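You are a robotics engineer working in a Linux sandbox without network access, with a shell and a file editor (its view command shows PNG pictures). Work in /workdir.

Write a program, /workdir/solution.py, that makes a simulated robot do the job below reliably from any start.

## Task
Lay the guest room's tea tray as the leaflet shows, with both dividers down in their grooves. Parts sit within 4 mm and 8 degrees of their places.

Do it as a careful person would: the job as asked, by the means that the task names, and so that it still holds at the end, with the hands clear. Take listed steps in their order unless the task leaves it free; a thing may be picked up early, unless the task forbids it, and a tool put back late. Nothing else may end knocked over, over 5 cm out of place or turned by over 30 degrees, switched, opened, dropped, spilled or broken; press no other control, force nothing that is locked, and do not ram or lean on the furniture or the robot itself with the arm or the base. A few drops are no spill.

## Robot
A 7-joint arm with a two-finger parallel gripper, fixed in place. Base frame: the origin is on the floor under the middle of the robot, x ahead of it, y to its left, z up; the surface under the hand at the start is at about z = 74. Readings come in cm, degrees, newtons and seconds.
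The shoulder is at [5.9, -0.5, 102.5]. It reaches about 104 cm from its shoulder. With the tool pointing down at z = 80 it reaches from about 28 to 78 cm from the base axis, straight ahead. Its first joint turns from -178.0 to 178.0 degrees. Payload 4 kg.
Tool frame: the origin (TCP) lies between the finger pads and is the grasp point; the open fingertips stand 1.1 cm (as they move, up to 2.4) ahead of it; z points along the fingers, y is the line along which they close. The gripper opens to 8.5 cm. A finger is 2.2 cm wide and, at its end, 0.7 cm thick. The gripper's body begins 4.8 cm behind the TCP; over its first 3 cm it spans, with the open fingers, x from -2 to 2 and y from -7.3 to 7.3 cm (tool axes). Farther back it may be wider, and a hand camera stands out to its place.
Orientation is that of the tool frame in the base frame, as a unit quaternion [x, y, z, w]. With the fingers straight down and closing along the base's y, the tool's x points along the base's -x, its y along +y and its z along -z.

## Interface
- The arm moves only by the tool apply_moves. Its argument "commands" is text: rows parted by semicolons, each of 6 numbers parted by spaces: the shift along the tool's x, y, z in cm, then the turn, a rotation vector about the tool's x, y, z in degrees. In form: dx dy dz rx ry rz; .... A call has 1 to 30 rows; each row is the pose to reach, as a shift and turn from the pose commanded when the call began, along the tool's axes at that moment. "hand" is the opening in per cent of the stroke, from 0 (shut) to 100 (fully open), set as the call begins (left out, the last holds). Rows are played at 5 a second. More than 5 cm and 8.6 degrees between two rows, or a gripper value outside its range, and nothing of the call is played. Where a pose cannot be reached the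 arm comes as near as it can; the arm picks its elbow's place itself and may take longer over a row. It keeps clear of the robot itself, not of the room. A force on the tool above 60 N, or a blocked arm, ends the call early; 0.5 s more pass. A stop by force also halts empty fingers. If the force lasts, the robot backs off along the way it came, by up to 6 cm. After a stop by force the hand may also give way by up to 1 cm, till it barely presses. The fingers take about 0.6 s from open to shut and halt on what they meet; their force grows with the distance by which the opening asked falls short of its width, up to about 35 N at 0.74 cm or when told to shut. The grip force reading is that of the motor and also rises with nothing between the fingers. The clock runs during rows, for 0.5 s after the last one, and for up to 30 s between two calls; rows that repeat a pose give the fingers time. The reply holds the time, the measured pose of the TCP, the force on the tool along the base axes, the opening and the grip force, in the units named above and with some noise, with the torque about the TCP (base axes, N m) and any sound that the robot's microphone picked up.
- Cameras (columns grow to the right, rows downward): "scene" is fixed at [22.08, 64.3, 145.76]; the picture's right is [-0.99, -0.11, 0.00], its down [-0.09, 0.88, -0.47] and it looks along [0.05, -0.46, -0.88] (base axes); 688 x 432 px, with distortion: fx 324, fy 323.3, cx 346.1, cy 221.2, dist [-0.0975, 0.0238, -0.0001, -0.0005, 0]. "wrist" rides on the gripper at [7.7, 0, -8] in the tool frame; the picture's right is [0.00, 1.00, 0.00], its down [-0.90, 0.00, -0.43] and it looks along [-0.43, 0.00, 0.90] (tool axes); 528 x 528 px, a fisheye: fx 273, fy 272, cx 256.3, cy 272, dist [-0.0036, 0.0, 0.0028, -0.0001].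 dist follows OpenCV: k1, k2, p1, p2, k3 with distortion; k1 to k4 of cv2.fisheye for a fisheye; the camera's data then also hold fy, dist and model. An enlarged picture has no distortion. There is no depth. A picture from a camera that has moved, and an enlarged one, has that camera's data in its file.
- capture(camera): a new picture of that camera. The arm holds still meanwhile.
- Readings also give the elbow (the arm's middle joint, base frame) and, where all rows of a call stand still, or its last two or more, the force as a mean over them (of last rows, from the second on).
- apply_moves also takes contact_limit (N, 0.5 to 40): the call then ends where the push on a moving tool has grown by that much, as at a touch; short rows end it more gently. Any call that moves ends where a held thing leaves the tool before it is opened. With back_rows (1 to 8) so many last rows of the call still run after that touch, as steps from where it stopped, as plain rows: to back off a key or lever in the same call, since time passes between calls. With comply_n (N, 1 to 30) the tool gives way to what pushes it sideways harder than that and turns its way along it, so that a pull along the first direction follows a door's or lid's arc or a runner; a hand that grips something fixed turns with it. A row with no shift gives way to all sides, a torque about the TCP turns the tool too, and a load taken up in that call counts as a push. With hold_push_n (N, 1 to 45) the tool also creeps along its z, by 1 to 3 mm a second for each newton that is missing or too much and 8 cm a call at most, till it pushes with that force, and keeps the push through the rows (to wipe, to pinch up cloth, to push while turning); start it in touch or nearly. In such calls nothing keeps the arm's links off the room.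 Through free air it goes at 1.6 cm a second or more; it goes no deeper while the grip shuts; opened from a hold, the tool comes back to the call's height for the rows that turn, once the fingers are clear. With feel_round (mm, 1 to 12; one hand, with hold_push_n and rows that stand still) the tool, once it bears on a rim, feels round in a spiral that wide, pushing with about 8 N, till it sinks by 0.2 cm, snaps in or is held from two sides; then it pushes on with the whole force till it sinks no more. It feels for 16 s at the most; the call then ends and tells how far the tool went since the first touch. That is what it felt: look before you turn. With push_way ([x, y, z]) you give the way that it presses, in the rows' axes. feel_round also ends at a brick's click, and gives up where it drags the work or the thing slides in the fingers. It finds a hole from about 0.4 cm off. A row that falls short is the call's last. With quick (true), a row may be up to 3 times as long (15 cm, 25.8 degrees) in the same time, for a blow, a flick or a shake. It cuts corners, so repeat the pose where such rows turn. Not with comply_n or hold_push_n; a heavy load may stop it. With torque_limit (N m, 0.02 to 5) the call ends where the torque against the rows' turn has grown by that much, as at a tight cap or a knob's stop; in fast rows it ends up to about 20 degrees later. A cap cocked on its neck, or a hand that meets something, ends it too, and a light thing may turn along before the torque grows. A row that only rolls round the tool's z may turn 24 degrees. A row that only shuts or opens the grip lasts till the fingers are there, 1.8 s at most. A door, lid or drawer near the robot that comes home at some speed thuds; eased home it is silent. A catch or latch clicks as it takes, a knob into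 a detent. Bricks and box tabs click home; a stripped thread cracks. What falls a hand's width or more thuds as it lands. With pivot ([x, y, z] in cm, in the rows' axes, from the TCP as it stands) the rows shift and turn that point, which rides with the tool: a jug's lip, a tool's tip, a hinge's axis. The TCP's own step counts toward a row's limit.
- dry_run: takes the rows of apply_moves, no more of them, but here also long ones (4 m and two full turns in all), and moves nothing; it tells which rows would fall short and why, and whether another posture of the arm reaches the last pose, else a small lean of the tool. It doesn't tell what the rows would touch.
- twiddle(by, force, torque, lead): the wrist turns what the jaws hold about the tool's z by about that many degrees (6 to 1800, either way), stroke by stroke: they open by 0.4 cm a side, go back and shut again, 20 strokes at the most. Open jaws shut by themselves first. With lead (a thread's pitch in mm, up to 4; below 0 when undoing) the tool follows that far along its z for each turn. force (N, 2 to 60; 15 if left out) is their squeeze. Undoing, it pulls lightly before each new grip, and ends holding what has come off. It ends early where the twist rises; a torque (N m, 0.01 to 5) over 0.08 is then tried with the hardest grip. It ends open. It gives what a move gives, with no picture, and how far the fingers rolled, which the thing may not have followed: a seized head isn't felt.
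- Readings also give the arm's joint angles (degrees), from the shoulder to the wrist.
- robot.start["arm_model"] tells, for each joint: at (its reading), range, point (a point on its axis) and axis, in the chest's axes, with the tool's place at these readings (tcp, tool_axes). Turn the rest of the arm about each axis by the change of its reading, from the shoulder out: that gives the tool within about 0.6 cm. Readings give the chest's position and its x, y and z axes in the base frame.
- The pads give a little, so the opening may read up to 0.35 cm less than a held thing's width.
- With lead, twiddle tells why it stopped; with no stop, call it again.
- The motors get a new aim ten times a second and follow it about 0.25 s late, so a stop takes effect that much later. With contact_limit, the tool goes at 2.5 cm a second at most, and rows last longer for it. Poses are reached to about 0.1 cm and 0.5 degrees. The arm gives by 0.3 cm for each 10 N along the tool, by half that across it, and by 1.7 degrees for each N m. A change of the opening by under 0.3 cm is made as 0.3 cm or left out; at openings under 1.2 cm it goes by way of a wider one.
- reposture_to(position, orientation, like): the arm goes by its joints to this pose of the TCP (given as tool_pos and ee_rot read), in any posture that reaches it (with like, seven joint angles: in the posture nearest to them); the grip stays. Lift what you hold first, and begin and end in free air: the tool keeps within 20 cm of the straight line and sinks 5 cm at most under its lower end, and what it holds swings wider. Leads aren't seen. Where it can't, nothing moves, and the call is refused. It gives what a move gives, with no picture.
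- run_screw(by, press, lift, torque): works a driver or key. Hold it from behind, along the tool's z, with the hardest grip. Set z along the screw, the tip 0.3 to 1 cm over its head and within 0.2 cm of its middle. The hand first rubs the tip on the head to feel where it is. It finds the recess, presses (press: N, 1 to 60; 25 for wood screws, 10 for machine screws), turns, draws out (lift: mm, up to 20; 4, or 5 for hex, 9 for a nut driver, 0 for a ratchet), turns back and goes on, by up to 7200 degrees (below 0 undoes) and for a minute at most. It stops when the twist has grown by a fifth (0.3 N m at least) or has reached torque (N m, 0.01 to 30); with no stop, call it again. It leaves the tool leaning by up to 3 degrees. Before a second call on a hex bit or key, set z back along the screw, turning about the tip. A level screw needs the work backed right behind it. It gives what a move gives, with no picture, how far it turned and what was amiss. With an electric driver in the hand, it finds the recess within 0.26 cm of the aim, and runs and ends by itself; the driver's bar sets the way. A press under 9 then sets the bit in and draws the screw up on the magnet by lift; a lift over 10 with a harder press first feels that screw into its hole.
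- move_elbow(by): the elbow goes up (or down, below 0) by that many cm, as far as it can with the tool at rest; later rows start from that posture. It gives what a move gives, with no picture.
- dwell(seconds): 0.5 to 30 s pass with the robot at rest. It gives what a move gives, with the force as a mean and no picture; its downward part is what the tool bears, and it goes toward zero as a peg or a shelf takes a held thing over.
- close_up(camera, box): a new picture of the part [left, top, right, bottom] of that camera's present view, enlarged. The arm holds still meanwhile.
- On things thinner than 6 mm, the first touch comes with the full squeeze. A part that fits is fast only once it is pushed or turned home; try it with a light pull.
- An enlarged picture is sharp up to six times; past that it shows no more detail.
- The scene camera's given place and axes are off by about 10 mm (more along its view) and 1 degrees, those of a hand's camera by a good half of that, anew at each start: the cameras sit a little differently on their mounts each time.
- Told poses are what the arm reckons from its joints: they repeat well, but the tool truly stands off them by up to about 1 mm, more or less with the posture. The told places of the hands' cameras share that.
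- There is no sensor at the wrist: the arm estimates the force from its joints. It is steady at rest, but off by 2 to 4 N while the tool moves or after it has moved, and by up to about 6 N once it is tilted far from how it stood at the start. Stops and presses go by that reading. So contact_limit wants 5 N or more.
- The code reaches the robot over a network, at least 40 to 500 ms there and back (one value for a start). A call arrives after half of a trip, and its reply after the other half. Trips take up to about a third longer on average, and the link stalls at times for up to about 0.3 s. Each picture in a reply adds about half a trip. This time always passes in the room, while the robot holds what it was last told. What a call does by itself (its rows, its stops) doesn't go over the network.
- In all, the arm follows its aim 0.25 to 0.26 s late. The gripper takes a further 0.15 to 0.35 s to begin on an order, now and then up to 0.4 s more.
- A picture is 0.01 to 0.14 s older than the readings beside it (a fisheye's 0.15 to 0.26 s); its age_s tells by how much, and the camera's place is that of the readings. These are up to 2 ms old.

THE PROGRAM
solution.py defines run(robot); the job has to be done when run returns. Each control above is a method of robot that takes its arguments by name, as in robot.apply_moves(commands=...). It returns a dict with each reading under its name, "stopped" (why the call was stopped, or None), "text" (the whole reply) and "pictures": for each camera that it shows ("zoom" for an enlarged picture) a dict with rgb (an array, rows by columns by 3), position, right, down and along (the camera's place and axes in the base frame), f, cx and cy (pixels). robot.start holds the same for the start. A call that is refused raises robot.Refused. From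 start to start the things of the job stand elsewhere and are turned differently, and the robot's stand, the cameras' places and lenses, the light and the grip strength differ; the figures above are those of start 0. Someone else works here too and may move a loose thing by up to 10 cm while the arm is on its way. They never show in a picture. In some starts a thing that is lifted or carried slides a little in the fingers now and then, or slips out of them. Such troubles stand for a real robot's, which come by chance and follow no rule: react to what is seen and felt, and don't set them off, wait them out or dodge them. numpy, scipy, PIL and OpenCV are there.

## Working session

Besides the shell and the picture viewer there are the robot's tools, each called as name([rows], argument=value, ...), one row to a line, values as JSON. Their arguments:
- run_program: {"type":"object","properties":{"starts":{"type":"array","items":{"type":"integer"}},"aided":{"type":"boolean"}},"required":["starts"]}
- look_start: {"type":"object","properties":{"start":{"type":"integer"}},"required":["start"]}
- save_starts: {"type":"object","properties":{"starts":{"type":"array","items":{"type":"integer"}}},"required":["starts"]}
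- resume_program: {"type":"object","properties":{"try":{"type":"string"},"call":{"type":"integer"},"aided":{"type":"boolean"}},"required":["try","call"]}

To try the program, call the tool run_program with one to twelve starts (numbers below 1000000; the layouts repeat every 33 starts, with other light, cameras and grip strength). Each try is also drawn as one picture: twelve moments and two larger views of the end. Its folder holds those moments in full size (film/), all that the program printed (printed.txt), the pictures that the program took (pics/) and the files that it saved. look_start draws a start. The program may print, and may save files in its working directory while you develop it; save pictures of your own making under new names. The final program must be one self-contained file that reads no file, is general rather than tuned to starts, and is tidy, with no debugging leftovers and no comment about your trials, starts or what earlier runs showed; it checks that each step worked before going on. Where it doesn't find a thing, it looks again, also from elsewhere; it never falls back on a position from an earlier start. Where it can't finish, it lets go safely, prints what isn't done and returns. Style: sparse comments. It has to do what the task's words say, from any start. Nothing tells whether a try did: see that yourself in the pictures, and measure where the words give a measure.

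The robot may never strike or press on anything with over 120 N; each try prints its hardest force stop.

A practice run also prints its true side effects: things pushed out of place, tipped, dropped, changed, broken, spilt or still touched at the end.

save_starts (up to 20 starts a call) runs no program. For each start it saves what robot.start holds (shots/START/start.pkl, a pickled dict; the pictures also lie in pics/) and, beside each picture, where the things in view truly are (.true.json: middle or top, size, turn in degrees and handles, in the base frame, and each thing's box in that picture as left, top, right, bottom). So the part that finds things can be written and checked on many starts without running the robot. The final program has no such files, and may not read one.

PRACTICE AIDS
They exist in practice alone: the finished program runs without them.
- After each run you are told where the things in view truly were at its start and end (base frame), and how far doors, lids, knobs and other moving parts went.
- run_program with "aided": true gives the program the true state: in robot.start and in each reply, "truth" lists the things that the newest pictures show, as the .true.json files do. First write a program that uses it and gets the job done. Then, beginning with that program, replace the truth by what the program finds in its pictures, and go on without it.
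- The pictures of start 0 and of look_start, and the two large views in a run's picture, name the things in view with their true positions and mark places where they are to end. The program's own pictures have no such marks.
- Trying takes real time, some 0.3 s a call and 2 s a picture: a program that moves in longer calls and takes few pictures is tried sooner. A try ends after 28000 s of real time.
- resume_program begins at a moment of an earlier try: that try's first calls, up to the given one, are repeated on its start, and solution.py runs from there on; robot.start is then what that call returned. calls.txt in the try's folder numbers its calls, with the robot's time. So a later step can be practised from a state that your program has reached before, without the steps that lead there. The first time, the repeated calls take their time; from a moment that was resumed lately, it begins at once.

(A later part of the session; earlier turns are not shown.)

```bash
cd /workdir; cat dev/p5_room.py
```

```text
# ---------------------------------------------------------------- what is known of the room

TABLE = 74.
TOP = TABLE + Board.size[2]
TRAY_SHAPE, BOARD, RACK, DIVIDER, POT, BISCUIT, CUP = Tray(), Board(), Rack(), Divider(), Pot(), Biscuit(), Cup()
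TEA, COFFEE, SUGAR = Carton('tea carton', GREEN), Carton('coffee carton', BROWN), Carton('sugar carton', YELLOW)


def resting(shape, R, point, floor):
    return pose([*point[:2], floor - (shape.hull @ R[2]).min()], R)


class Slot:
    """A part's place in the tray's frame. Depth is how far it sinks below the rim around it."""

    def __init__(self, name, shape, x, y, floor, rim, heading=0):
        self.name, self.shape, self.depth = name, shape, rim - floor
        self.pose = resting(shape, rot('z', heading), (x, y), floor)

    def holds(self, T):
        off = T[:3, 3] - self.pose[:3, 3]
        play = .4 if self.shape is DIVIDER else .26
        return norm(off[:2]) < play and abs(off[2]) < .33 and offset(self.shape, T, self.pose)[1] < 4.5


# In the leaflet's order.
SLOTS = [Slot('left divider', DIVIDER, -2.6, 5.8, 2, 5), Slot('right divider', DIVIDER, 2.6, 5.8, 2, 5),
         Slot('tea carton', TEA, -5.2, 5.8, 2, 7), Slot('coffee carton', COFFEE, 0, 5.8, 2, 7),
         Slot('sugar carton', SUGAR, 5.2, 5.8, 2, 7),
         Slot('left milk pot', POT, -12.4, 5.8, .8, 1.5), Slot('right milk pot', POT, 12.4, 5.8, .8, 1.5),
         Slot('left biscuit carton', BISCUIT, -2.4, -5, 1, 1.5, 90),
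         Slot('right biscuit carton', BISCUIT, 2.4, -5, 1, 1.5, 90),
         Slot('left cup', CUP, -9.8, -4.8, 1.1, 1.5, 180), Slot('right cup', CUP, 9.8, -4.8, 1.1, 1.5)]


class Part:
    """Its pose is None while it is held or lost. Views are the close pictures of it as it lies."""

    def __init__(self, shape):
        self.shape, self.pose, self.last_seen, self.slot, self.views = shape, None, None, None, []

    def lose(self, point=None):
        self.last_seen = self.pose[:3, 3] if point is None else point
        self.pose, self.slot, self.views = None, None, []


class Room:
    def __init__(self):
        self.tray = self.board = self.rack = None
        self.parts = [Part(slot.shape) for slot in SLOTS]

    def floors(self):
        floors = [Solid((0, 0, TABLE - 5), (400, 400, 10))]
        for shape, T in ((BOARD, self.board), (TRAY_SHAPE, self.tray), (RACK, self.rack)):
            floors += placed(shape.solids[:2], T) if T is not None else []
        return floors

    def part_solids(self, but=None):
        return [s for p in self.parts if p is not but and p.pose is not None for s in placed(p.shape.solids, p.pose)]

    def things(self, but=None):
        """What stands up from the floors. The space behind the board is left to the leaflet."""
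        if self.board is None:
            return []
        leaflet = Solid((-4, 0, 0), (50, 10, 32)).at(pose((0, 31, 10.5), rot('x', -30)))
        return placed(TRAY_SHAPE.solids[2:], self.tray) + [leaflet.at(self.board)] + self.part_solids(but)

    def hiding(self, point, but=None):
        return near(self.floors()[2:] + placed(TRAY_SHAPE.solids[2:], self.tray) + self.part_solids(but), point, 13)

    def floors_at(self, point, doubt=1.2):
        """The heights on which a thing at about this point may lie."""
        around = np.vstack([NONE, doubt * circle(1, 1)]) + point * [1, 1, 0]
        tops = [(s.pose[2, 3] + s.half[2], s) for s in self.floors()]
        return set(np.max([np.where(s.distance(around + top * UP) < .01, top, 0) for top, s in tops], 0))

    def goal(self, slot):
        return self.tray @ slot.pose

    def seats(self, shape):
        """The grooves and wells that take a thing of this shape."""
        rack = [self.rack @ pose((x, 0, 3.1)) for x in (-1.8, 1.8) if self.rack is not None and shape is DIVIDER]
        return rack + [self.goal(slot) for slot in SLOTS if type(slot.shape) is type(shape)]

    def known(self):
        things = [(TRAY_SHAPE, self.tray), (RACK, self.rack)] + [(part.shape, part.pose) for part in self.parts]
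        return [(shape, T) for shape, T in things if T is not None]

    def on_tray(self, part):
        return (np.abs(apply(inv(self.tray), part.pose[:3, 3])) < np.array(TRAY_SHAPE.size) / 2)[:2].all()

    def loose(self, shape):
        return [p for p in self.parts if p.shape is shape and p.slot is None and p.pose is not None]

    def loose_near(self, part):
        """The part itself and its loose neighbours, the nearest first."""
        apart = {p: norm((p.pose - part.pose)[:2, 3]) for p in self.parts if p.slot is None and p.pose is not None}
        return sorted((p for p in apart if apart[p] < 13), key=apart.get)

    def missing(self):
        return [slot for slot in SLOTS if all(part.slot is not slot for part in self.parts)]

    def free_spots(self, shoulder, but):
        """The emptiest places on the board that are easy to reach."""
        spots = apply(self.board, grid(spread(-33, 33, 2), spread(-11, 11, 2), [1.]))
        room = np.min([solid.distance(spots) for solid in self.floors()[2:] + self.things(but)], 0)
        score = np.minimum(room, 11) - .12 * np.abs(norm((spots - shoulder)[:, :2]) - 52)
        return peaks(np.where(room > 5, score + 10, 0), spots, 2, 20)


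class Eyes:
    """Finds the tray and the parts with the hand's camera, and keeps the room up to date."""

    def __init__(self, arm, room, planner):
        self.arm, self.room, self.planner = arm, room, planner
        self.refuted = []

    def view(self, centre, side, height, radius, ahead=1., lean=0):
        """Looks at a point from above, with the camera turned by side from straight outward."""
        for lean in range(lean, 50, 4):
            R = rot('z', self.arm.bearing(centre)) @ rot('y', -lean) @ rot('z', side) @ DOWN
            goal = pose(centre - R @ [ahead, 0, height], R)
            if self.arm.reaches(goal, REACH - 2):
                break
        self.arm.untangle()
        self.arm.follow(self.planner.route(goal))
        return self.look(centre, radius)

    def look(self, centre, radius):
        view = self.arm.look(centre, radius)
        if self.room.board is None:
            view.balance()
        else:
            points = apply(self.room.board, grid(spread(-38, 38, 1.5), spread(-16, 16, 1.5), [0.]))
            view.balance(points[view.shows(points, self.room.floors()[2:] + self.room.things())])
        return view

    def sides(self):
        """Two sides to look from, the nearer first."""
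        first = 90 if self.arm.reading['joint angles'][6] > 0 else -90
        return first, -first

    def spot_tray(self, view, centre):
        for hint in tray_hints(view, centre):
            start = sweep([view], TRAY_SHAPE, pose(hint), 360, [])[0]
            T = fit_pose([view], TRAY_SHAPE, start, (), (1.5, 1.2, 1, .7, .5, .4), (2, 2, 2, .1, .1, 5))
            if edge_support([view], TRAY_SHAPE, T)[0] > .45:
                return pose([*T[:2, 3], TOP], rot('z', turn_of(T[:3, :3])[2]))
        return None

    def tray_guesses(self):
        here = self.arm.pose[:3, 3] * [1, 1, 0] + TOP * UP
        yield self.spot_tray(self.look(apply(self.arm.pose, (4, 0, 30)), 45), here)
        for swing in (0, 30, -30, 60, -60, 90, -90):
            centre = self.arm.shoulder * [1, 1, 0] + rot('z', self.arm.bearing(here) + swing) @ [52, 0, TOP]
            yield self.spot_tray(self.view(centre, 90, 36, 36, 6), centre)

    def set_up(self):
        """Finds the tray, calibrates the camera on it, and finds the board, the rack and the parts."""
        room = self.room
        for guess in self.tray_guesses():
            if guess is None:
                continue
            views = [self.view(apply(guess, UP), side, height, 15, ahead, lean) for side, height, ahead, lean
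                     in ((135, 24, 5, 0), (45, 15, 3, 0), (0, 24, 5, 20), (-45, 20, 7, 0), (-135, 16, 4, 0))]
            mount, tray = calibrate(views, TRAY_SHAPE, guess)
            if edge_support(views, TRAY_SHAPE, tray)[0] > .5:
                break
        else:
            raise Trouble('the tray was not found')
        self.arm.mount, room.tray, room.board = mount, tray, tray @ pose((0, -2.5, 0))
        wide = self.overview(-90)
        self.arm.mount, room.tray = calibrate(views + wide, TRAY_SHAPE, tray)
        room.board = fit_pose(wide, BOARD, room.board, room.floors()[2:], (3, 2, 1.2, .7, .4), (3, 3, .01, .01, .01, 3))
        self.search_all(wide)

    def overview(self, side):
        centres = list(apply(self.room.board, [(x, 0, 2) for x in (-31, 0, 31)]))
        if norm(centres[0] - self.arm.pose[:3, 3]) > norm(centres[2] - self.arm.pose[:3, 3]):
            centres.reverse()
        return [self.view(centre, side, 27, 22, 2) for centre in centres]

    def lost(self):
        return [part for part in self.room.parts if part.pose is None]

    def search_all(self, views):
        """Searches the whole board, from more sides while something is missing."""
        centre = self.room.board[:3, 3]
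        for side in (None, 90, 0):
            if side is not None:
                views = views + self.overview(side)
            if self.room.rack is None:
                self.room.rack = self.search(RACK, views, centre, 45)
            for part in self.lost():
                part.pose = self.search(part.shape, views, centre, 54)
            if not self.lost():
                break

    def find_lost(self, needed):
        """Looks for newly lost parts where they were last seen, then everywhere; so too for a needed shape."""
        fresh = [part for part in self.lost() if part.last_seen is not None]
        for part in fresh:
            centre, part.last_seen, first = part.last_seen, None, self.sides()[0]
            ground = np.array([*centre[:2], TOP + 2])
            views = [self.view(ground, side, max(21, centre[2] - TOP + 9), 17, -1) for side in (1.3 * first, 0, -1.3 * first)]
            self.follow_tray(views)
            if part.shape is DIVIDER:
                self.follow_rack(views, centre)
            part.pose = self.search(part.shape, views, centre, 17)
            part.views = views if part.pose is not None else []
        if any(part.pose is None for part in fresh) or not self.room.loose(needed):
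            views = self.overview(-90)
            self.follow_tray(views)
            self.search_all(views)

    def likely(self, points):
        """How likely a part that is looked for lies at each point."""
        points = points * [1, 1, 0] + (TOP + .5) * UP
        floors = self.room.floors()
        weight = np.clip(1 - floors[1].distance(points) / 20, 0, 1)
        for solid in floors[2:]:
            weight *= np.where(solid.distance(points) < 1.5, .5, 1)
        for solid in self.room.part_solids():
            weight *= solid.distance(points * [1, 1, 0] + solid.pose[2, 3] * UP) > .5
        return weight

    def search(self, shape, views, centre, radius):
        """The pose of a thing of this shape that is not yet accounted for, or None."""
        best, found = .55, None
        for showing, guesses in self.guesses(shape, views, centre, radius):
            for T in guesses:
                hiding = self.room.hiding(T[:3, 3])
                T = self.settle(shape, showing, T, hiding)
                score = self.credit(shape, showing, T, hiding)
                if score > best:
                    best, found = score, true_to_handle(showing, shape, T, hiding)
            if best > 1.19:
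                break
        return found

    def credit(self, shape, views, T, hiding):
        """How well the views bear out a pose; nothing where a thing could not lie so."""
        room = self.room
        edges, colours = edge_support(views, shape, T, hiding)[0], colour_support(views, shape, T, hiding)
        score = edges + .5 * min(colours, .7)
        middle = T[None, :3, 3]
        if score < .9 or colours < .25 or clearance(middle, room.part_solids()) < .3 or clearance(middle, room.floors()[4:]) < .05:
            return 0
        hull = apply(T, shape.hull)
        if clearance(hull, room.floors() + room.things()) > .9 or clearance(hull, room.floors()[:4]) < -.9:
            return 0
        mimics_rack = shape is DIVIDER and abs(T[2, 0]) > .9 and clearance(middle, room.floors()[4:]) < .8
        refuted = sum(other is shape and np.dot(offset(shape, T, wrong), (12, 1)) < 15 for other, wrong in self.refuted)
        return score - .25 * (mimics_rack + refuted)

    def guesses(self, shape, views, centre, radius):
        """Batches of poses worth a closer look, with the views that show them: seated, level, then tumbled."""
        room = self.room
        lifts = (0, .7, 1.4, 2.1, 2.8) if shape is DIVIDER else [0]
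        yield views, [raised(seat, lift) for seat in room.seats(shape) for lift in lifts]
        for view in views:
            view.discount(room.known())
        places = hints(views, shape, np.array([*centre[:2], TOP]), radius, self.likely)
        for (R, span), hint in itertools.product(shape.rests, places):
            showing = [view for view in views if view.shows(hint[None])[0]]
            for floor in room.floors_at(hint, 2) if showing else ():
                yield showing, sweep(showing, shape, resting(shape, R, hint, floor), span, room.hiding(hint))
        for hint in places[:2] + [centre] + places[2:4] if shape is not RACK else ():
            showing = [view for view in views if view.shows(hint[None])[0]]
            if len(showing) > 1:
                half = max(hint[2] - TOP, 9) / 2
                middle = np.array([*hint[:2], TOP + half])
                solids = room.floors()[:2] + room.hiding(middle)
                yield showing, tumble(showing, shape, middle, np.array([3.5, 3.5, half]), solids)

    def settle(self, shape, views, start, hiding):
        """Fits a thing that lies about. Where it sits in a seat or lies level, it is set exactly so."""
        T = fit_pose(views, shape, start, hiding, (.6, .5, .4, .3, .2, .15), (1, 1, .4, 7, 7, 10))
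        starts = [(resting(shape, nudged(T, np.r_[NONE, np.degrees(np.cross(T[:3, :3] @ R[2], UP))])[:3, :3], T[:3, 3], floor),
                   (1, 1, .01, .01, .01, 10))
                  for R in shape.levels for floor in self.room.floors_at(T[:3, 3], .8) if T[2, :3] @ R[2] > .99]
        if shape is DIVIDER:
            starts += [(seat @ pose(R=R), (.05, .05, .02, .2, .2, .3)) for seat in self.room.seats(shape) for R in shape.alike]
        best = edge_support(views, shape, T, hiding)[0] - .05, T
        for level, spreads in starts:
            if norm(level[:3, 3] - T[:3, 3]) < 1.1 and norm(turn_of(level[:3, :3] @ T[:3, :3].T)) < 9:
                level = fit_pose(views, shape, level, hiding, (.4, .3, .2, .15), spreads)
                best = max(best, (edge_support(views, shape, level, hiding)[0], level), key=lambda fit: fit[0])
        return best[1]

    def refit(self, part, view, keep=True):
        """Renews a part's pose with one more view. The part is lost where that view does not confirm it."""
        hiding = self.room.hiding(part.pose[:3, 3], part)
        views = part.views + [view]
        T = true_to_handle(views, part.shape, self.settle(part.shape, views, part.pose, hiding), hiding)
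        support, count = edge_support([view], part.shape, T, hiding)
        if support < .5 * count / (count + 5):
            self.refuted.append((part.shape, part.pose))
            part.lose()
        else:
            part.pose, part.views = T, (part.views + [view] * keep)[-4:]
        return part.pose is not None

    def check_around(self, wanted):
        """Makes sure that the wanted part, the loose parts near it and the tray still lie where they were."""
        view = self.view(wanted.pose[:3, 3], self.sides()[0], 21, 17)
        self.follow_tray([view])
        lost = self.lost()
        for part in self.room.parts:
            if part.pose is not None and part.slot is None:
                points = apply(part.pose, part.shape.hull)
                if view.shows(points, self.room.hiding(part.pose[:3, 3], part)).mean() > .75:
                    self.refit(part, view, part is wanted)
        if self.lost() != lost:
            raise Trouble('something has been moved')

    def follow_rack(self, views, centre):
        """Finds the rack again if the views show that it is no longer where it was."""
        room, before = self.room, self.room.rack
        if before is not None and any(view.shows(before[None, :3, 3])[0] for view in views):
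            if colour_support(views, RACK, before, room.part_solids()) < .55:
                room.rack = None
                found = self.search(RACK, views, centre, 17)
                room.rack = before if found is None else found

    def tray_in(self, views, held=(), reaches=(.4, .3, .2, .15)):
        """The tray's pose as these views show it, or None where they show that it is not there.

        Past a held part it is measured from the hand, which may stand off a little in any way.
        """
        hiding = self.room.part_solids() + list(held)
        freedom = ((.1, .1, .1, .3, .3, .3), self.arm.pose) if held else ((.3, .3, .01, .01, .01, .4), None)
        T = fit_pose(views, TRAY_SHAPE, self.room.tray, hiding, reaches, *freedom)
        support, count = edge_support(views, TRAY_SHAPE, T, hiding)
        return self.room.tray if count < 25 else T if support > .35 else None

    def follow_tray(self, views):
        """Finds the tray again if the views show that it was moved; the parts on it went along."""
        room = self.room
        tray = self.tray_in(views, reaches=(.8, .5, .3, .2))
        if tray is not None and norm(tray[:3, 3] - room.tray[:3, 3]) < .45:
            return
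        views = [self.view(apply(room.tray, UP), side, 28, 26, 3) for side in self.sides()]
        guesses = (self.spot_tray(view, room.tray[:3, 3]) for view in views)
        guess = next((guess for guess in guesses if guess is not None), room.tray)
        tray = fit_pose(views, TRAY_SHAPE, guess, (), (.8, .5, .3, .2), (1, 1, .01, .01, .01, 3))
        if edge_support(views, TRAY_SHAPE, tray)[0] < .35:
            raise Trouble('the tray was not found again')
        for part in room.parts:
            if part.slot is not None:
                part.pose = tray @ inv(room.tray) @ part.pose
        room.tray = tray

    def inspect(self, part, slot):
        """Measures a part against its slot from two sides, and counts it as laid where it sits well."""
        room, shape, goal = self.room, part.shape, self.room.goal(slot)
        side = np.clip(self.arm.twist(self.arm.pose), -100, 100)
        views = [self.view(goal[:3, 3], s, 14, 8, -2.5) for s in (side, side - np.copysign(110, side))]
        hiding = room.hiding(goal[:3, 3], part)
        goal = min((goal @ pose(R=R) for R in shape.alike), key=lambda T: norm((T - part.pose).ravel()))
        fits, free, level = [], (.3, .3, .3, 5, 5, 5), (.3, .3, .002, .02, .02, 5)
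        for start, spreads in ((part.pose, free), (goal, free), (goal, level)):
            T = fit_pose(views, shape, start, hiding, (.5, .4, .3, .2, .15, .1), spreads)
            support, count = edge_support(views, shape, T, hiding)
            fits.append((support + 6 * (spreads is level) / (count + 5), support, T))
        _, support, T = max(fits, key=lambda fit: fit[0])
        part.pose = true_to_handle(views, shape, T, hiding)
        tray = self.tray_in(views)
        if support > .55 and tray is not None and slot.holds(inv(tray) @ part.pose):
            part.slot = slot
        elif support > .7:
            part.slot, part.views = None, views
        else:
            part.lose()

    def review(self):
        """Looks over the laid tray, and inspects again whatever does not seem to sit as it did."""
        room = self.room
        views = [self.view(apply(room.tray, (x, 0, 4)), side, 19, 13) for x, side in ((-7, 70), (0, 0), (7, -70))]
        self.follow_tray(views)
        tray = self.tray_in(views)
        for part in room.parts:
            if part.slot is not None:
                hiding = room.hiding(part.pose[:3, 3], part)
                T = fit_pose(views, part.shape, part.pose, hiding, (.4, .3, .2, .15), (.3, .3, .05, 1, 1, 5))
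                if tray is None or edge_support(views, part.shape, T, hiding)[0] < .45 or not part.slot.holds(inv(tray) @ T):
                    self.inspect(part, part.slot)
```

```bash
cd /workdir; cat dev/p7_task.py; cat dev/dbg.py; cat dev/x5.py
```

```text
# ---------------------------------------------------------------- the job

# A slot that has had its tries in turn waits till the others are done.
TRIES_IN_TURN, TRIES_A_SLOT, TRIES_IN_ALL = 7, 10, 40


class Hands:
    """Picks parts up and sets them down. While one is held, in_hand is its pose in the tool's frame."""

    def __init__(self, arm, room, planner, eyes):
        self.arm, self.room, self.planner, self.eyes = arm, room, planner, eyes
        self.part = self.grasp = self.in_hand = self.as_taken = self.origin = None

    def hover(self, part, grasp, gap):
        """Looks at the part from just over its grasp. Gives whether that grasp still suits."""
        arm, before, goal = self.arm, part.pose, part.pose @ grasp.pose
        arm.grip(grasp.opening(gap))
        above = backed(goal, HOVER)
        if arm.follow(self.planner.route(arm.eased(backed(above, 5))) + [above]) or not arm.is_at(above):
            raise self.planner.failure(goal, f'the hand does not get to the {part.shape.name}')
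        if not self.eyes.refit(part, self.eyes.look(part.pose[:3, 3], 7)):
            raise self.planner.failure(goal, f'the {part.shape.name} is no longer there')
        shift, angle = offset(part.shape, part.pose, before)
        cost = self.planner.cost_at(part.pose @ grasp.pose, grasp, gap, self.room.floors(), self.room.things(part))
        return shift < .8 and angle < 10 and cost < np.inf

    def pick(self, part, grasp, gap):
        arm, goal = self.arm, part.pose @ grasp.pose
        arm.follow([backed(goal, 4.5)])
        arm.follow([goal], .5, contact_limit=7)
        arrived = arm.is_at(goal)
        for squeeze in (.3, .6):
            if arrived and arm.reading['gripper_force'] < part.shape.force:
                arm.grip(grasp.width - squeeze)
        if not arm.squeezes or abs(arm.opening - grasp.width) > .7:
            arm.grip(grasp.opening(gap))
            part.lose()
            raise self.planner.failure(goal, f'the {part.shape.name} was not caught')
        self.in_hand = self.as_taken = inv(arm.pose) @ part.pose
        self.in_hand[1, 3] = inv(grasp.pose)[1, 3]
        self.part, self.grasp, self.origin = part, grasp, part.pose
        part.lose()

    def carry(self, poses, pace, **options):
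        stopped = self.arm.follow(poses, pace, **options)
        if not self.arm.squeezes:
            part, self.part = self.part, None
            part.lose(apply(self.arm.pose @ self.in_hand, NONE))
            self.arm.grip(self.grasp.opening(TIGHT_GAP))
            raise Trouble(f'the {part.shape.name} slipped out')
        return stopped

    def bring(self, goal):
        """Carries the part to a pose in free air."""
        tool = goal @ inv(self.in_hand)
        route = self.planner.route(tool, apply(self.in_hand, self.part.shape.hull))
        if self.carry(route, 2.3) or not self.arm.is_at(tool):
            raise self.planner.failure(tool, 'the arm stopped short with its load')

    def look_in_hand(self):
        """Measures how the part sits in the fingers. Gives the view.

        It may have swung or slid down, but not sideways; that sets its distance, of which one picture is unsure.
        """
        shape, tool = self.part.shape, self.arm.pose
        view = self.eyes.look(apply(tool @ self.in_hand, -UP), 7.5)
        hiding, aside = self.room.hiding(tool[:3, 3]), unit(np.cross(tool[:3, 1], UP))
        pads = pose((tip_ahead(self.grasp.width) - 1) * UP)
        between = apply(tool @ pads, grid((-1.1, 0, 1.1), [0], (-1, 0, 1)))
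        loose = (.6, .2, .6, 3, 8, 4) if self.grasp.width > 1 else (.05, .05, .2, .4, 1, .4)
        unturned, reaches = np.minimum(loose, (.6, .1, .6, .05, .05, .05)), (.6, .5, .4, .3, .2, .15, .1)

        def fit(start, spreads, skip=0):
            T = fit_pose([view], shape, start, hiding, reaches[skip:], spreads, pose(start[:3, 3], tool[:3, :3]))
            drift = (T @ inv(self.as_taken) @ pads - tool @ pads)[:3, 3] @ aside
            score = edge_support([view], shape, T, hiding)[0] + .03 * (spreads is unturned) - min(abs(drift) / 4, .1)
            return score * (clearance(between, placed(shape.solids, T)) < .3), T, drift

        best = .36, None, None
        for swing, slide in itertools.product((0, 10, -10, 22, -22), (0, .7, 1.4, 2.1, 2.8)):
            fits = [fit(raised(tool @ pads @ pose(R=rot('y', swing)) @ inv(pads) @ self.in_hand, -slide), loose)]
            fits += [fit(raised(tool @ self.as_taken, -slide), unturned, skip) for skip in (0, 3) if not swing]
            score, T, drift = max(fits, key=lambda fit: fit[0])
            best = max(best, (score - .04 * bool(swing or slide), T, drift), key=lambda fit: fit[0])
            if best[0] > .8:
                break
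        _, T, drift = best
        if T is None:
            raise Trouble(f'the {shape.name} cannot be made out in the fingers')
        sight = unit(T[:3, 3] - view.eye)
        back = np.clip(drift * (sight @ aside) / ((sight @ aside) ** 2 + .1), -.4, .4)
        self.in_hand = inv(tool) @ pose(-back * sight) @ T
        return view

    def line_up(self, goal, height, in_tray):
        """Holds the part right over its goal, as the camera sees both. Gives the goal as it was seen."""
        seen = goal
        for _ in range(4):
            view = self.look_in_hand()
            held = self.arm.pose @ self.in_hand
            if in_tray:
                tray = self.eyes.tray_in([view], placed(self.part.shape.solids, held))
                if tray is None:
                    raise Trouble('the tray is not where it was')
                seen = tray @ inv(self.room.tray) @ goal
            if self.part.shape.is_round:
                seen = seen @ pose(R=rot('z', turn_of(seen[:3, :3].T @ held[:3, :3])[2]))
            shift, angle = offset(self.part.shape, held, raised(seen, height))
            self.carry([raised(seen, height) @ inv(self.in_hand)], .6)
            if shift < .35 and angle < 3:
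                break
        return seen

    def lower(self, goal):
        """Lowers the part till it stands or the fingers near a rim. Gives how much of that way was left."""
        tool, shape = goal @ inv(self.in_hand), self.part.shape
        around = near(self.room.floors() + self.room.things(), tool[:3, 3], 7)
        height = min(fall(apply(tool @ inv(self.grasp.pose), self.grasp.tips), shape.sink, around), shape.sink)
        if not self.carry([raised(tool, height + .5)], .35, contact_limit=6):
            self.carry([raised(tool, height - .08)], .12, contact_limit=6)
        return self.arm.pose[2, 3] - tool[2, 3] - height

    def release(self):
        arm, part = self.arm, self.part
        part.pose, self.part = arm.pose @ self.in_hand, None
        arm.grip(self.grasp.opening(part.shape.slack))
        self.withdraw()

    def withdraw(self):
        arm = self.arm
        arm.follow([backed(arm.pose, 4), arm.eased(backed(arm.pose, 8))], 1.5)

    def put(self, goal, depth, in_tray):
        """Sets the part down at a goal that lies depth below the rim around it. Gives whether it went in."""
        height = SAG + depth + .1
        self.bring(raised(goal, height))
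        for aside in (NONE, NONE, ALONG, -ALONG, ACROSS, -ACROSS):
            seen = self.line_up(goal, height, in_tray)
            if self.lower(seen @ pose(.2 * aside)) < .55 or not in_tray:
                self.release()
                return True
            self.carry([raised(seen, height) @ inv(self.in_hand)], 1)
        return False

    def let_go(self):
        """Ends whatever the hand was doing: a held part is set down where it came from."""
        if self.part is None:
            return self.withdraw()
        with contextlib.suppress(Trouble):
            return self.put(self.origin, self.part.shape.rise - SAG, False)
        if self.part is not None:
            self.arm.follow([raised(self.arm.pose, -15)], .25, contact_limit=6)
            self.release()


class Job:
    def __init__(self, robot):
        self.arm, self.room = Arm(robot), Room()
        self.planner = Planner(self.arm, self.room)
        self.eyes = Eyes(self.arm, self.room, self.planner)
        self.hands = Hands(self.arm, self.room, self.planner, self.eyes)

    def part_for(self, slot):
        """A loose part that is in the way on the tray, or else the one that makes for the shortest ways."""
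        room = self.room
        parts = room.loose(slot.shape)
        slots = [slot] + [s for s in room.missing() if s.shape is slot.shape and s is not slot]
        if not parts:
            raise Trouble(f'no {slot.shape.name} was found')
        return min(itertools.permutations(parts), key=lambda order: (not room.on_tray(order[0]), sum(
            norm(p.pose[:3, 3] - room.goal(s)[:3, 3]) ** .9 for p, s in zip(order, slots))))[0]

    def next_move(self, part, slot):
        """The part goes to its slot, or else to where it can be taken better, or else a neighbour makes way.

        Gives the part to take, its transfer, and whether that ends in the slot.
        """
        plan = self.planner.into(part, part.pose, slot)
        if plan.grasp is not None:
            return part, plan, True
        for other in self.room.loose_near(part):
            plan = self.planner.stopover(other, next(s for s in [slot] + SLOTS if s.shape is other.shape))
            if plan.grasp is not None:
                return other, plan, False
        part.lose()
        raise Trouble(f'the {part.shape.name} cannot be taken where it lies')

    def lay(self, slot):
        eyes, hands = self.eyes, self.hands
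        eyes.find_lost(slot.shape)
        part = self.part_for(slot)
        if slot.holds(inv(self.room.tray) @ part.pose):
            eyes.inspect(part, slot)
            if part.slot is slot or part.pose is None:
                return
        eyes.check_around(part)
        for _ in range(3):
            taken, plan, direct = self.next_move(part, slot)
            if hands.hover(taken, plan.grasp, plan.gap):
                break
        else:
            raise Trouble(f'the pictures disagree on the {taken.shape.name}')
        hands.pick(taken, plan.grasp, plan.gap)
        if not hands.put(plan.goal, slot.depth if direct else 0, direct):
            hands.let_go()
            eyes.review()
            raise Trouble(f'the {taken.shape.name} does not go down')
        if direct:
            eyes.inspect(part, slot)

    def do(self):
        self.eyes.set_up()
        tries, reviewed = collections.Counter(), False
        while sum(tries.values()) < TRIES_IN_ALL:
            slots = [slot for slot in self.room.missing() if tries[slot] < TRIES_A_SLOT]
            slot = min(slots, key=lambda slot: tries[slot] // TRIES_IN_TURN, default=None)
            if slot is None and reviewed:
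                break
            tries[slot] += 1
            try:
                self.lay(slot) if slot else self.eyes.review()
                reviewed = slot is None
            except Trouble as trouble:
                print(f'{slot.name if slot else "last look"}: {trouble}')
                self.hands.let_go()


def run(robot):
    job = Job(robot)
    try:
        job.do()
    except Trouble as trouble:
        print(trouble)
    missing = job.room.missing()
    print('Not done: ' + ', '.join(slot.name for slot in missing) if missing else 'The tray is laid.')


import pickle as _pk, time as _tm, traceback as _tb
_run = run
_CAP = 800
class _Over(BaseException): pass
class _Rec:
    def __init__(s, robot):
        s.r = robot; s.start = robot.start; s.Refused = robot.Refused; s.log = [('start', {}, robot.start)]
    def __getattr__(s, name):
        def f(**kw):
            if _state['job'] and _state['job'].arm.reading['time'] > _CAP: raise _Over()
            r = getattr(s.r, name)(**kw)
            q = dict(r); q['pictures'] = {k: dict(p, rgb=cv2.imencode('.png', p['rgb'], [cv2.IMWRITE_PNG_COMPRESSION, 1])[1]) for k, p in r['pictures'].items()}
            s.log.append((name, kw, q))
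            if r.get('stopped'): _p('   STOP', r['stopped'][:60], r.get('ft_force'), r.get('gripper_force'), r.get('opening'))
            if 'heard' in r.get('text', ''): _p('   SOUND', [l for l in r['text'].split(chr(10)) if 'heard' in l])
            return r
        return f
_state = {'job': None, 'rec': None, 'lines': []}
def _p(*a):
    j = _state['job']
    _state['lines'].append('%3d %5.0f ' % (len(_state['rec'].log) - 1, j.arm.reading['time'] if j else 0) + ' '.join(str(x) for x in a))
def _f(T, ref=None):
    if T is None: return None
    if ref is not None: T = inv(ref) @ T
    return '[%.2f %.2f %.2f | %.1f %.1f %.1f]' % (*T[:3, 3], *Rotation.from_matrix(T[:3, :3]).as_euler('xyz', degrees=True))
def _wrap(cls, name, after):
    old = getattr(cls, name)
    def new(self, *a, **k):
        t = _tm.process_time(); r = old(self, *a, **k); after(self, r, _tm.process_time() - t, *a); return r
    setattr(cls, name, new)
_es = edge_support
def edge_support(views, shape, T, solids=()):
    r = _es(views, shape, T, solids); _state.setdefault('all', {})[T.tobytes()] = _state[shape.name] = '%.2f/%d' % r; _state['last'] = _state['last ' + shape.name] = (views, shape, T, solids); return r
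def _sup(T): return None if T is None else _state['all'].get(T.tobytes())
_wrap(Job, '__init__', lambda s, r, t, *a: _state.update(job=s))
_wrap(Eyes, 'set_up', lambda s, r, t: _p('setup', _f(s.room.tray), 'mount', _f(s.arm.mount), 'board', _f(s.room.board, s.room.tray), 'rack', _f(s.room.rack, s.room.tray)))
_wrap(Eyes, 'search', lambda s, r, t, sh, *a: _p(' search', sh.name, _f(r, s.room.tray), r is not None and '%.2f %.2f' % (_es(a[0], sh, r, s.room.hiding(r[:3, 3]))[0], colour_support(a[0], sh, r, s.room.hiding(r[:3, 3]))), '%.1fs' % t))
_wrap(Eyes, 'refit', lambda s, r, t, p, v, k=None: (k is None or not r) and _p(' refit', p.shape.name, _f(p.pose, s.room.tray), _state[p.shape.name]))
_wrap(Eyes, 'tray_in', lambda s, r, t, *a: _state.update(traymsg='tray %s %s' % (_f(r, s.room.tray), _state['tray'])) or (r is None and _p(_state['traymsg'])))
_wrap(Eyes, 'inspect', lambda s, r, t, p, sl: _p(' INSPECT', sl.name, 'OK' if p.slot else 'BAD', _f(p.pose, s.room.goal(sl)), _sup(p.pose) or _state[p.shape.name], _state['traymsg']))
def _plan(s, r, t, p, *a):
    if r[1] is None: return _p(' plan none %.1fs' % t)
    A, B = p.pose @ r[1].pose, r[3] @ r[1].pose
    _p(' plan', p.shape.name, 'cost %.0f/%.0f w %.1f gap %.2f' % (r[0], r[1].cost, r[1].width, r[2]), 'lean %.0f %.0f twist %.0f %.0f' % (angle_between(A[:3, 2], -UP), angle_between(B[:3, 2], -UP), s.arm.twist(A), s.arm.twist(B)), 'to', _f(r[3], s.room.tray), '%.1fs' % t)
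_wrap(Planner, 'into', lambda s, r, t, p, st, sl: st is p.pose and _plan(s, r, t, p))
_wrap(Planner, 'stopover', _plan)
_wrap(Hands, 'pick', lambda s, r, t, *a: _p(' picked open', s.arm.opening, 'force', s.arm.reading['gripper_force'], 'inhand', _f(s.grasp.pose @ s.in_hand)))
_wrap(Hands, 'look_in_hand', lambda s, r, t: _p(' inhand', _f(s.grasp.pose @ s.in_hand), '%.2f' % _es([r], s.part.shape, s.arm.pose @ s.in_hand, s.room.hiding(s.arm.pose[:3, 3]))[0], 'F', s.arm.reading['gripper_force'], '%.1fs' % t))
_wrap(Eyes, 'search', lambda s, r, t, sh, *a: _state.setdefault('found', []).append((len(_state['rec'].log) - 1, sh.name, r)))
_wrap(Hands, 'line_up', lambda s, r, t, g, h, i: _p(' lined', _f(s.arm.pose @ s.in_hand, raised(r, h)), _state.get('traymsg')))
_wrap(Hands, 'lower', lambda s, r, t, g, *a: _p(' lowered %.2f' % r, _f(s.arm.pose @ s.in_hand, g), s.arm.reading['ft_force']))
_wrap(Eyes, 'review', lambda s, r, t: _p('review', _state['traymsg']))
_print = print
def print(*a): _p('***', *a)
def run(robot):
    rec = _state['rec'] = _Rec(robot); _state['lines'].clear()
    try: _run(rec)
    except _Over: _p('*** time cap')
    except Exception: _p(_tb.format_exc())
    if type(robot).__name__ != 'Replay':
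        _pk.dump(rec.log, open('log.pkl', 'wb')); open('trace.txt', 'w').write('\n'.join(_state['lines']) + '\n')
        _print('\n'.join(l for l in _state['lines'] if '***' in l or 'Traceback' in l or 'BAD' in l)[-700:])
_ut = Arm.untangle
def _untangle(self):
    q = self.reading['joint angles']; was = self.fell_short or q[5] < 0; _ut(self)
    if was: _p(' UNTANGLE', q, self.reading['joint angles'])
Arm.untangle = _untangle


_CAP = 2300
TRIES_IN_ALL = 60
_bring = Hands.bring
def _dropping(self, goal):
    st = _state.setdefault('drop', {})
    if st.get('rec') is not _state['rec']:
        st.update(rec=_state['rec'], rng=np.random.default_rng(int(abs(self.room.tray[0, 3] * 1e4))), done=[])
    if self.part.shape is DIVIDER and st['done'].count(self.part) < 1:
        st['done'].append(self.part)
        if st['rng'].random() < (1 if self.part.shape is DIVIDER else .7):
            route = self.planner.route(goal @ inv(self.in_hand), apply(self.in_hand, self.part.shape.hull))
            dense = [self.arm.pose]
            for G in route:
                last = dense[-1]; step = np.r_[G[:3, 3] - last[:3, 3], turn_of(G[:3, :3] @ last[:3, :3].T)]
                n = int(max(norm(step[:3]) / 2.3, norm(step[3:]) / 8.1)) + 1
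                dense += [nudged(last, step * k / n) for k in range(1, n + 1)]
            cut = min(int(st['rng'].integers(2, 11)), len(dense) - 2)
            self.carry(dense[1:cut], 2.31)
            self.arm.follow(dense[cut:cut + 3], 2.31, hand=round(100 * (self.grasp.width + .35) / OPEN, 1))
            _p('*** dropped', self.part.shape.name, cut, _f(self.arm.pose @ self.in_hand, self.room.tray))
            self.carry([self.arm.pose], 1)
    return _bring(self, goal)
Hands.bring = _dropping

_missing = Room.missing
Room.missing = lambda self: [s for s in _missing(self) if s.shape in (DIVIDER, CUP)]
_next = Job.next_move
def _lying(self, part, slot):
    if part.shape is CUP and not getattr(part, 'tipped', False):
        rng = np.random.default_rng(int(abs(self.room.tray[0, 3] * 1e4)) + SLOTS.index(slot))
        if not hasattr(part, 'goals'):
            spots = self.room.free_spots(self.arm.shoulder, part)
            part.goals = [resting(CUP, rot('z', rng.uniform(0, 360)) @ CUP.rests[rng.integers(1, 3)][0], spots[rng.integers(len(spots))], TOP) for _ in range(30)]
        for G in part.goals:
            plan = self.planner.transfer(part, part.pose, [G])
            if plan.grasp is not None:
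                _p('*** tipping', _f(G, self.room.tray))
                return part, plan, False
    return _next(self, part, slot)
Job.next_move = _lying
_release = Hands.release
def _rel(self):
    part = self.part; _release(self)
    if part.shape is CUP and not getattr(part, 'tipped', False):
        part.tipped = True; part.lose()
Hands.release = _rel
```

```bash
cd /workdir; cat /tmp/fl.py; cat dev/offline.py; cat /tmp/lp.py; for r in 33 38 45; do echo == $r; grep -n -i "cup\|\*\*\*" runs/015_start$r/trace.txt | cut -c1-170 | head -70; done
```

```text
import sys; sys.path.insert(0,'/workdir/dev')
from offline import *
ims=[];labs=[]
for run in sys.argv[1:]:
    g=Log(run); r=g.room; e=g.job.eyes; goal=None
    for p in r.parts:
        if p.shape in (CUP,DIVIDER): p.pose=None
    for n,l in enumerate(g.tr):
        if 'tipping' in l: goal=r.tray@parse(re.findall(r'\[(.*?)\]',l)[0])
        if 'search cup' in l and goal is not None:
            k=int(l.split()[0]); vs=[v for _,v in g.views(k-5,k)]
            F=r.tray@parse(re.findall(r'\[(.*?)\]',l)[0]) if '[' in l else None
            more=[int(m.split()[0]) for m in g.tr[n:n+6] if 'refit cup' in m][:1]
            print(run,k,'goal',fmt(goal,r.tray),'found',fmt(F,r.tray))
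            if F is not None:
              for name,V in (('search',vs),('+hover',vs+[v for _,v in g.views(k+1,more[0])] if more else vs)):
                row=[]
                for S in (F,F@pose((0,0,.3),rot('x',180))):
                    T=true_to_handle(V,CUP,e.settle(CUP,V,S,[]),[])
                    row.append('%s %.3f (%s)'%('TRUE' if T[:3,2]@goal[:3,2]>0 else 'flip',edge_support(V,CUP,T)[0],' '.join('%.2f'%edge_support([v],CUP,T)[0] for v in V)))
                print('   ',name,*row)
              for v in V[-4:]:
                c=v.project(F[None,:3,3])[0].astype(int); h=int(6*v.scale(F[:3,3])); im=np.pad(v.image,((300,300),(300,300),(0,0)))
                ims.append(cv2.resize(im[c[1]-h+300:c[1]+h+300,c[0]-h+300:c[0]+h+300],(230,230))); labs.append(f'{run[9:]} {k}')
            goal=None
sheet(ims,8,'/tmp/a.png',None,labs)
import re,time
from lib import *
def parse(s):
    v=[float(x) for x in s.replace('|',' ').split()]; return pose(v[:3],Rotation.from_euler('xyz',v[3:],degrees=True).as_matrix())
def fmt(T,ref=None):
    if T is None: return None
    if ref is not None: T=inv(ref)@T
    return '[%.2f %.2f %.2f | %.1f %.1f %.1f]'%(*T[:3,3],*Rotation.from_matrix(T[:3,:3]).as_euler('xyz',degrees=True))
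class Log:
    def __init__(s,run):
        s.L=pickle.load(open(f'/workdir/runs/{run}/log.pkl','rb')); s.tr=open(f'/workdir/runs/{run}/trace.txt').read().split('\n')
        class R: start=s.L[0][2]
        s.job=j=Job(R); l=[l for l in s.tr if 'setup' in l][0]; P=[parse(x) for x in re.findall(r'\[(.*?)\]',l)]
        s.room=r=j.room; r.tray=P[0]; j.arm.mount=P[1]; r.board=P[0]@P[2]; r.rack=P[0]@P[3]
        for l in s.tr:
            if 'setup' in l: break
            if 'search' in l and '[' in l and 'rack' not in l:
                p=next(p for p in r.parts if p.pose is None and p.shape.name in l); p.pose=r.tray@parse(re.findall(r'\[(.*?)\]',l)[0])
    def views(s,a,b): return [(i,s.view(i)) for i in range(a,b+1) if s.L[i][0]=='close_up']
    def view(s,i):
        arm=s.job.arm; arm.reading=[r for n,k,r in s.L[:i] if 'tool_pos' in r][-1]
        class Rb:
            def close_up(self,**k):
                r=s.L[i][2]; return dict(r,pictures={k:dict(p,rgb=cv2.imdecode(p['rgb'],1)) for k,p in r['pictures'].items()})
        arm.robot=Rb(); return s.job.eyes.look(arm.pose[:3,3]+[0,0,-20],10)
import sys,pickle,cv2; sys.path.insert(0,'/workdir/dev')
from util import *
run,a,b=sys.argv[1],int(sys.argv[2]),int(sys.argv[3]); size=int(sys.argv[4]) if len(sys.argv)>4 else 380
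L=pickle.load(open(f'/workdir/runs/{run}/log.pkl','rb'))
K=[k for k in range(a,min(b+1,len(L))) if L[k][0]=='close_up'][:24]
sheet([cv2.imdecode(L[k][2]['pictures']['zoom']['rgb'],1) for k in K],1920//size,'/tmp/a.png',size,[str(k) for k in K])
== 33
11: 17    25  search cup [-21.42 -5.97 3.19 | 0.0 -0.0 175.0] 0.92 0.95 2.2s
12: 17    25  search cup [23.73 8.26 3.20 | -0.0 0.0 -29.9] 0.84 0.98 2.0s
17: 27    61 *** dropped divider 9 [-8.66 6.31 10.14 | -0.1 -0.0 180.0]
18: 29    63 *** left divider: the divider slipped out
30: 65   136 *** dropped divider 8 [-11.85 6.68 8.62 | -0.1 -0.2 180.0]
31: 67   137 *** right divider: the divider slipped out
41: 97   193 *** tipping [-26.98 -13.44 2.81 | -90.0 21.0 95.2]
42:100   198  refit cup [-21.37 -5.89 3.19 | 0.0 -0.0 175.6] 0.86/189
47:116   234  search cup [-27.45 -13.38 2.86 | 93.8 22.9 99.6] 0.85 1.00 8.0s
49:118   245  plan cup cost 414/27 w 5.7 gap 0.90 lean 8 9 twist 58 97 to [-26.98 -13.44 2.81 | 90.0 21.0 135.0] 3.9s
50:121   254  refit cup [-27.48 -13.38 2.83 | 94.1 22.9 99.1] 0.69/142
56:133   274  plan cup cost 207/45 w 5.7 gap 0.90 lean 49 45 twist -50 -126 to [-26.98 -13.44 3.21 | 0.0 0.0 89.9] 0.9s
57:137   284  refit cup None 0.44/165
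58:137   284 *** left cup: the cup is no longer there
59:144   298  search cup [-26.61 -13.12 2.80 | -90.0 21.0 133.9] 0.86 1.00 12.4s
60:146   313  plan cup cost 194/41 w 5.7 gap 0.90 lean 55 37 twist 45 137 to [-9.80 -4.80 4.30 | 0.0 0.0 180.0] 0.2s
61:149   319  refit cup None 0.48/180
62:149   319 *** left cup: the cup is no longer there
63:157   339  search cup [-26.59 -13.10 2.80 | -90.0 24.0 133.8] 0.86 1.00 36.7s
64:159   372  plan cup cost 314/41 w 5.7 gap 0.90 lean 55 37 twist 45 137 to [-9.80 -4.80 4.30 | 0.0 0.0 180.0] 0.2s
65:162   377  refit cup [-26.58 -13.11 2.80 | -90.0 21.0 134.0] 0.49/180
66:162   377  plan cup cost 344/41 w 5.7 gap 0.45 lean 56 37 twist 43 137 to [-9.80 -4.80 4.30 | 0.0 0.0 180.0] 0.2s
67:165   382  refit cup [-26.58 -13.12 2.77 | -88.1 22.5 134.3] 0.66/182
70:170   391 *** left cup: the cup slipped out
71:177   404  search cup [-25.61 -8.63 3.72 | 4.8 22.9 176.6] 0.93 0.98 19.7s
72:179   426  plan cup cost 16/0 w 5.7 gap 0.90 lean 16 7 twist 44 79 to [-9.80 -4.80 4.30 | 0.0 0.0 180.0] 0.0s
73:182   434  refit cup [-25.61 -8.64 3.73 | 4.9 23.0 176.7] 0.74/212
78:196   457  INSPECT left cup OK [0.00 0.04 -0.00 | 0.0 -0.0 0.2] 0.81/79 tray [0.02 -0.01 0.01 | -0.0 0.0 0.0] 0.88/285
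79:198   462 *** tipping [-26.98 -13.44 2.81 | -90.0 21.0 98.2]
80:201   468  refit cup [23.56 8.22 3.20 | -0.0 0.0 -29.2] 0.89/164
85:218   507  search cup [-27.55 -13.36 2.89 | 94.1 23.1 102.7] 0.84 1.00 7.3s
87:220   517  plan cup cost 225/27 w 5.7 gap 0.90 lean 8 9 twist 61 -65 to [33.04 8.50 2.81 | 90.0 21.0 -90.1] 5.8s
88:223   528  refit cup [-27.57 -13.37 2.88 | 94.4 22.9 102.1] 0.63/150
91:228   541 *** right cup: the cup slipped out
92:235   556  search cup None False 29.4s
93:242   599  search cup None False 20.5s
94:248   631  search cup None False 42.5s
95:254   670  search cup None False 57.3s
96:254   670 *** right cup: no cup was found
97:261   711  search cup [0.79 -5.21 7.50 | -54.0 71.1 -145.8] 0.57 0.49 22.7s
99:263   737  plan cup cost 309/11 w 5.7 gap 0.90 lean 61 24 twist 33 -89 to [-26.98 -13.44 2.81 | 90.0 21.0 -45.1] 11.5s
100:266   755  refit cup None 0.22/134
101:266   755 *** right cup: the cup is no longer there
102:273   772  search cup None False 30.4s
103:279   810  search cup None False 14.2s
104:285   836  search cup None False 38.5s
105:291   875  search cup None False 59.9s
106:291   875 *** right cup: no cup was found
107:298   916  search cup [0.75 -5.10 7.67 | -45.8 76.3 -136.9] 0.58 0.54 18.5s
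108:300   937  plan cup cost 173/20 w 5.7 gap 0.90 lean 50 52 twist 20 -75 to [9.80 -4.80 4.30 | 0.0 0.0 0.0] 0.5s
109:303   944  refit cup None 0.30/131
110:303   944 *** right cup: the cup is no longer there
111:310   961  search cup None False 38.5s
112:316   999  search cup None False 22.0s
113:322  1032  search cup None False 41.1s
114:328  1072  search cup None False 61.9s
115:328  1072 *** right cup: no cup was found
116:335  1113  search cup None False 17.3s
117:341  1142  search cup None False 37.9s
118:347  1181  search cup None False 53.1s
119:347  1181 *** right cup: no cup was found
120:354  1222  search cup None False 17.3s
121:360  1251  search cup None False 39.7s
122:366  1290  search cup None False 36.6s
123:366  1290 *** right cup: no cup was found
124:373  1331  search cup [0.83 -5.19 7.72 | -19.9 77.2 -110.5] 0.58 0.59 11.4s
125:375  1345  refit cup None 0.48/204
126:375  1345 *** right cup: something has been moved
128:382  1359 *** Not done: right cup
== 38
11: 17    26  search cup [24.79 6.38 3.20 | 0.0 0.0 33.3] 0.91 0.99 2.1s
12: 17    26  search cup [-12.19 -19.78 3.20 | 0.0 0.0 32.9] 0.87 0.99 1.9s
17: 28    60 *** dropped divider 2 [-18.69 7.33 7.16 | -0.2 0.0 180.0]
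18: 30    62 *** left divider: the divider slipped out
30: 68   142 *** dropped divider 10 [-9.82 6.66 10.14 | 0.3 -0.8 179.8]
31: 70   144 *** right divider: the divider slipped out
40: 99   211 *** tipping [-26.94 -5.51 2.81 | 90.0 21.0 -12.4]
41:102   216  refit cup [-12.16 -19.75 3.20 | 0.0 0.0 33.4] 0.76/106
46:119   255  search cup [-26.79 -5.58 2.80 | 90.0 21.0 -13.6] 0.84 1.00 6.2s
48:121   264  plan cup cost 180/41 w 5.7 gap 0.90 lean 38 60 twist 129 -132 to [-26.94 -5.51 3.21 | 0.0 0.0 44.9] 0.8s
49:124   271  refit cup None 0.49/191
50:124   271 *** left cup: the cup is no longer there
51:131   286  search cup [-26.86 -5.98 2.86 | -93.2 22.7 -16.4] 0.84 1.00 34.8s
53:133   319  plan cup cost 156/45 w 5.7 gap 0.90 lean 31 60 twist -31 -121 to [-26.94 -5.51 3.21 | -0.0 0.0 -45.1] 0.7s
54:136   325  refit cup [-26.86 -6.00 2.83 | -93.5 23.1 -16.1] 0.49/204
60:151   352  plan cup cost 5/0 w 5.7 gap 0.90 lean 0 0 twist 31 -86 to [-9.80 -4.80 4.30 | 0.0 0.0 180.0] 0.1s
61:154   358  refit cup None 0.47/194
62:154   358 *** left cup: the cup is no longer there
63:161   373  search cup None False 32.8s
64:167   410  search cup [-26.34 -5.73 2.80 | 90.0 21.0 -74.8] 0.59 0.88 10.6s
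66:169   425  plan cup cost 167/45 w 5.7 gap 0.90 lean 36 60 twist 69 129 to [-26.94 -5.51 3.21 | -0.0 0.0 -90.1] 1.6s
67:172   435  refit cup None 0.27/196
68:172   435 *** left cup: the cup is no longer there
69:179   449  search cup None False 32.4s
70:185   486  search cup [-27.26 -6.03 2.80 | -90.0 21.0 -66.3] 0.53 0.85 7.5s
71:187   498  plan cup cost 100/8 w 5.7 gap 0.90 lean 52 30 twist 113 -43 to [-9.80 -4.80 4.30 | 0.0 0.0 180.0] 0.3s
72:191   507  refit cup None 0.41/180
73:191   507 *** left cup: the cup is no longer there
74:198   521  search cup None False 28.8s
75:204   558  search cup [-27.16 -5.98 2.80 | -90.0 21.0 -68.7] 0.53 0.88 9.2s
76:206   571  plan cup cost 115/4 w 5.7 gap 0.90 lean 29 60 twist -84 133 to [-9.80 -4.80 4.30 | 0.0 0.0 180.0] 0.5s
77:209   575  refit cup None 0.32/187
78:209   575 *** left cup: the cup is no longer there
79:216   589  search cup [-27.05 -5.20 2.81 | -90.0 -60.0 -45.7] 0.51 0.94 30.1s
80:218   622 *** tipping [-20.95 -13.52 2.81 | 90.0 21.0 140.1]
81:221   631  refit cup [24.67 6.49 3.20 | 0.0 0.0 32.7] 0.86/190
86:239   670  search cup [-21.09 -13.43 2.80 | 90.0 -51.0 139.3] 0.77 1.00 5.9s
87:241   679  refit cup None 0.24/129
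88:241   679 *** right cup: something has been moved
89:248   692  search cup None False 34.7s
90:254   730  search cup [-26.94 -6.42 2.80 | 90.0 21.0 146.4] 0.45 0.84 11.9s
91:256   746  refit cup None 0.45/122
92:256   746 *** right cup: something has been moved
93:263   759  search cup [-30.93 -21.97 1.23 | 91.8 19.5 -86.2] 0.42 0.98 26.6s
94:265   788  refit cup None 0.45/136
95:265   788 *** right cup: something has been moved
96:272   802  search cup None False 37.1s
97:278   840  search cup [-24.05 -9.99 3.20 | 0.0 -0.0 97.4] 0.49 0.87 10.3s
100:280   854  plan cup cost 27/20 w 5.7 gap 0.90 lean 0 0 twist 22 -79 to [-28.94 -5.51 3.21 | 0.0 0.0 -0.1] 3.3s
101:283   864  refit cup None 0.35/184
102:283   864 *** right cup: the cup is no longer there
103:290   880  search cup None False 43.1s
104:296   922  search cup [-26.94 -5.41 2.66 | -77.0 -69.5 -9.5] 0.49 0.97 8.3s
105:298   934  refit cup None 0.23/128
106:298   934 *** right cup: something has been moved
107:305   947  search cup None False 35.9s
108:311   989  search cup [-23.25 -10.84 2.80 | 90.0 -51.0 144.7] 0.55 0.72 7.6s
148:373  1109 *** right cup: the cup cannot be taken where it lies
149:380  1122  search cup [-21.10 -13.43 2.81 | 90.0 -51.0 139.8] 0.75 0.99 6.0s
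153:382  1130 *** right cup: the cup cannot be taken where it lies
154:389  1144  search cup [-21.05 -13.39 2.80 | 90.0 -51.0 139.6] 0.75 0.99 6.5s
158:391  1153 *** right cup: the cup cannot be taken where it lies
160:398  1166 *** Not done: left cup, right cup
== 45
11: 17    29  search cup [23.60 8.27 3.20 | -0.0 -0.0 -29.7] 0.94 0.98 2.0s
12: 17    29  search cup [-1.95 -17.89 3.20 | -0.0 0.0 11.5] 0.90 0.99 2.2s
17: 27    66 *** dropped divider 7 [-11.60 6.70 9.36 | -0.0 -0.0 -179.8]
18: 29    69 *** left divider: the divider slipped out
30: 61   139 *** dropped divider 4 [-18.44 7.02 7.16 | -0.0 -0.1 -179.8]
31: 63   142 *** left divider: the divider slipped out
38: 81   196 *** left divider: the divider slipped out
75:165   373 *** tipping [18.98 -13.52 2.80 | 90.0 21.0 -46.5]
76:168   382  refit cup [-2.02 -17.89 3.20 | -0.0 0.0 11.6] 0.79/109
81:184   418  search cup [19.03 -13.57 2.80 | 90.0 21.0 -47.1] 0.85 1.00 6.3s
82:186   428 *** tipping [32.99 8.48 2.80 | -90.0 21.0 -169.9]
83:189   434  refit cup [23.61 8.28 3.20 | -0.0 -0.0 -29.7] 0.88/192
88:206   472  search cup [32.98 8.40 2.80 | -90.0 21.0 -169.0] 0.82 0.98 38.6s
90:208   505  plan cup cost 175/45 w 5.7 gap 0.90 lean 31 60 twist -135 98 to [-31.02 -13.52 3.20 | 0.0 0.0 134.9] 5.0s
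91:211   517  refit cup [32.97 8.42 2.81 | -90.0 21.0 -168.9] 0.52/204
97:226   552  plan cup cost 3/0 w 5.7 gap 0.90 lean 0 0 twist 11 78 to [-9.80 -4.80 4.30 | 0.0 0.0 180.0] 0.0s
98:229   558  refit cup [-31.06 -13.66 3.21 | 0.0 0.0 135.7] 0.89/202
103:243   584  INSPECT left cup OK [0.02 -0.03 0.00 | -0.0 0.0 -0.3] 0.74/96 tray [0.01 -0.01 0.01 | -0.0 0.0 0.1] 0.87/257
105:245   589  plan cup cost 174/41 w 5.7 gap 0.90 lean 38 60 twist 134 -107 to [-31.02 -13.52 3.20 | 0.0 0.0 89.9] 1.7s
106:249   603  refit cup [19.02 -13.56 2.80 | 90.0 21.0 -47.2] 0.54/188
111:262   632  plan cup cost 2/0 w 5.7 gap 0.90 lean 0 0 twist -37 -82 to [9.80 -4.80 4.30 | 0.0 0.0 0.0] 0.0s
112:265   638  refit cup [-31.03 -13.58 3.20 | 0.0 0.0 87.5] 0.87/205
117:280   669  INSPECT right cup OK [0.02 -0.04 0.06 | 0.1 -0.1 -0.2] 0.79/97 tray [0.04 -0.04 0.00 | -0.0 -0.0 -0.1] 0.84/291
120:282   673 *** left divider: the divider cannot be taken where it lies
138:332   775 *** The tray is laid.
```

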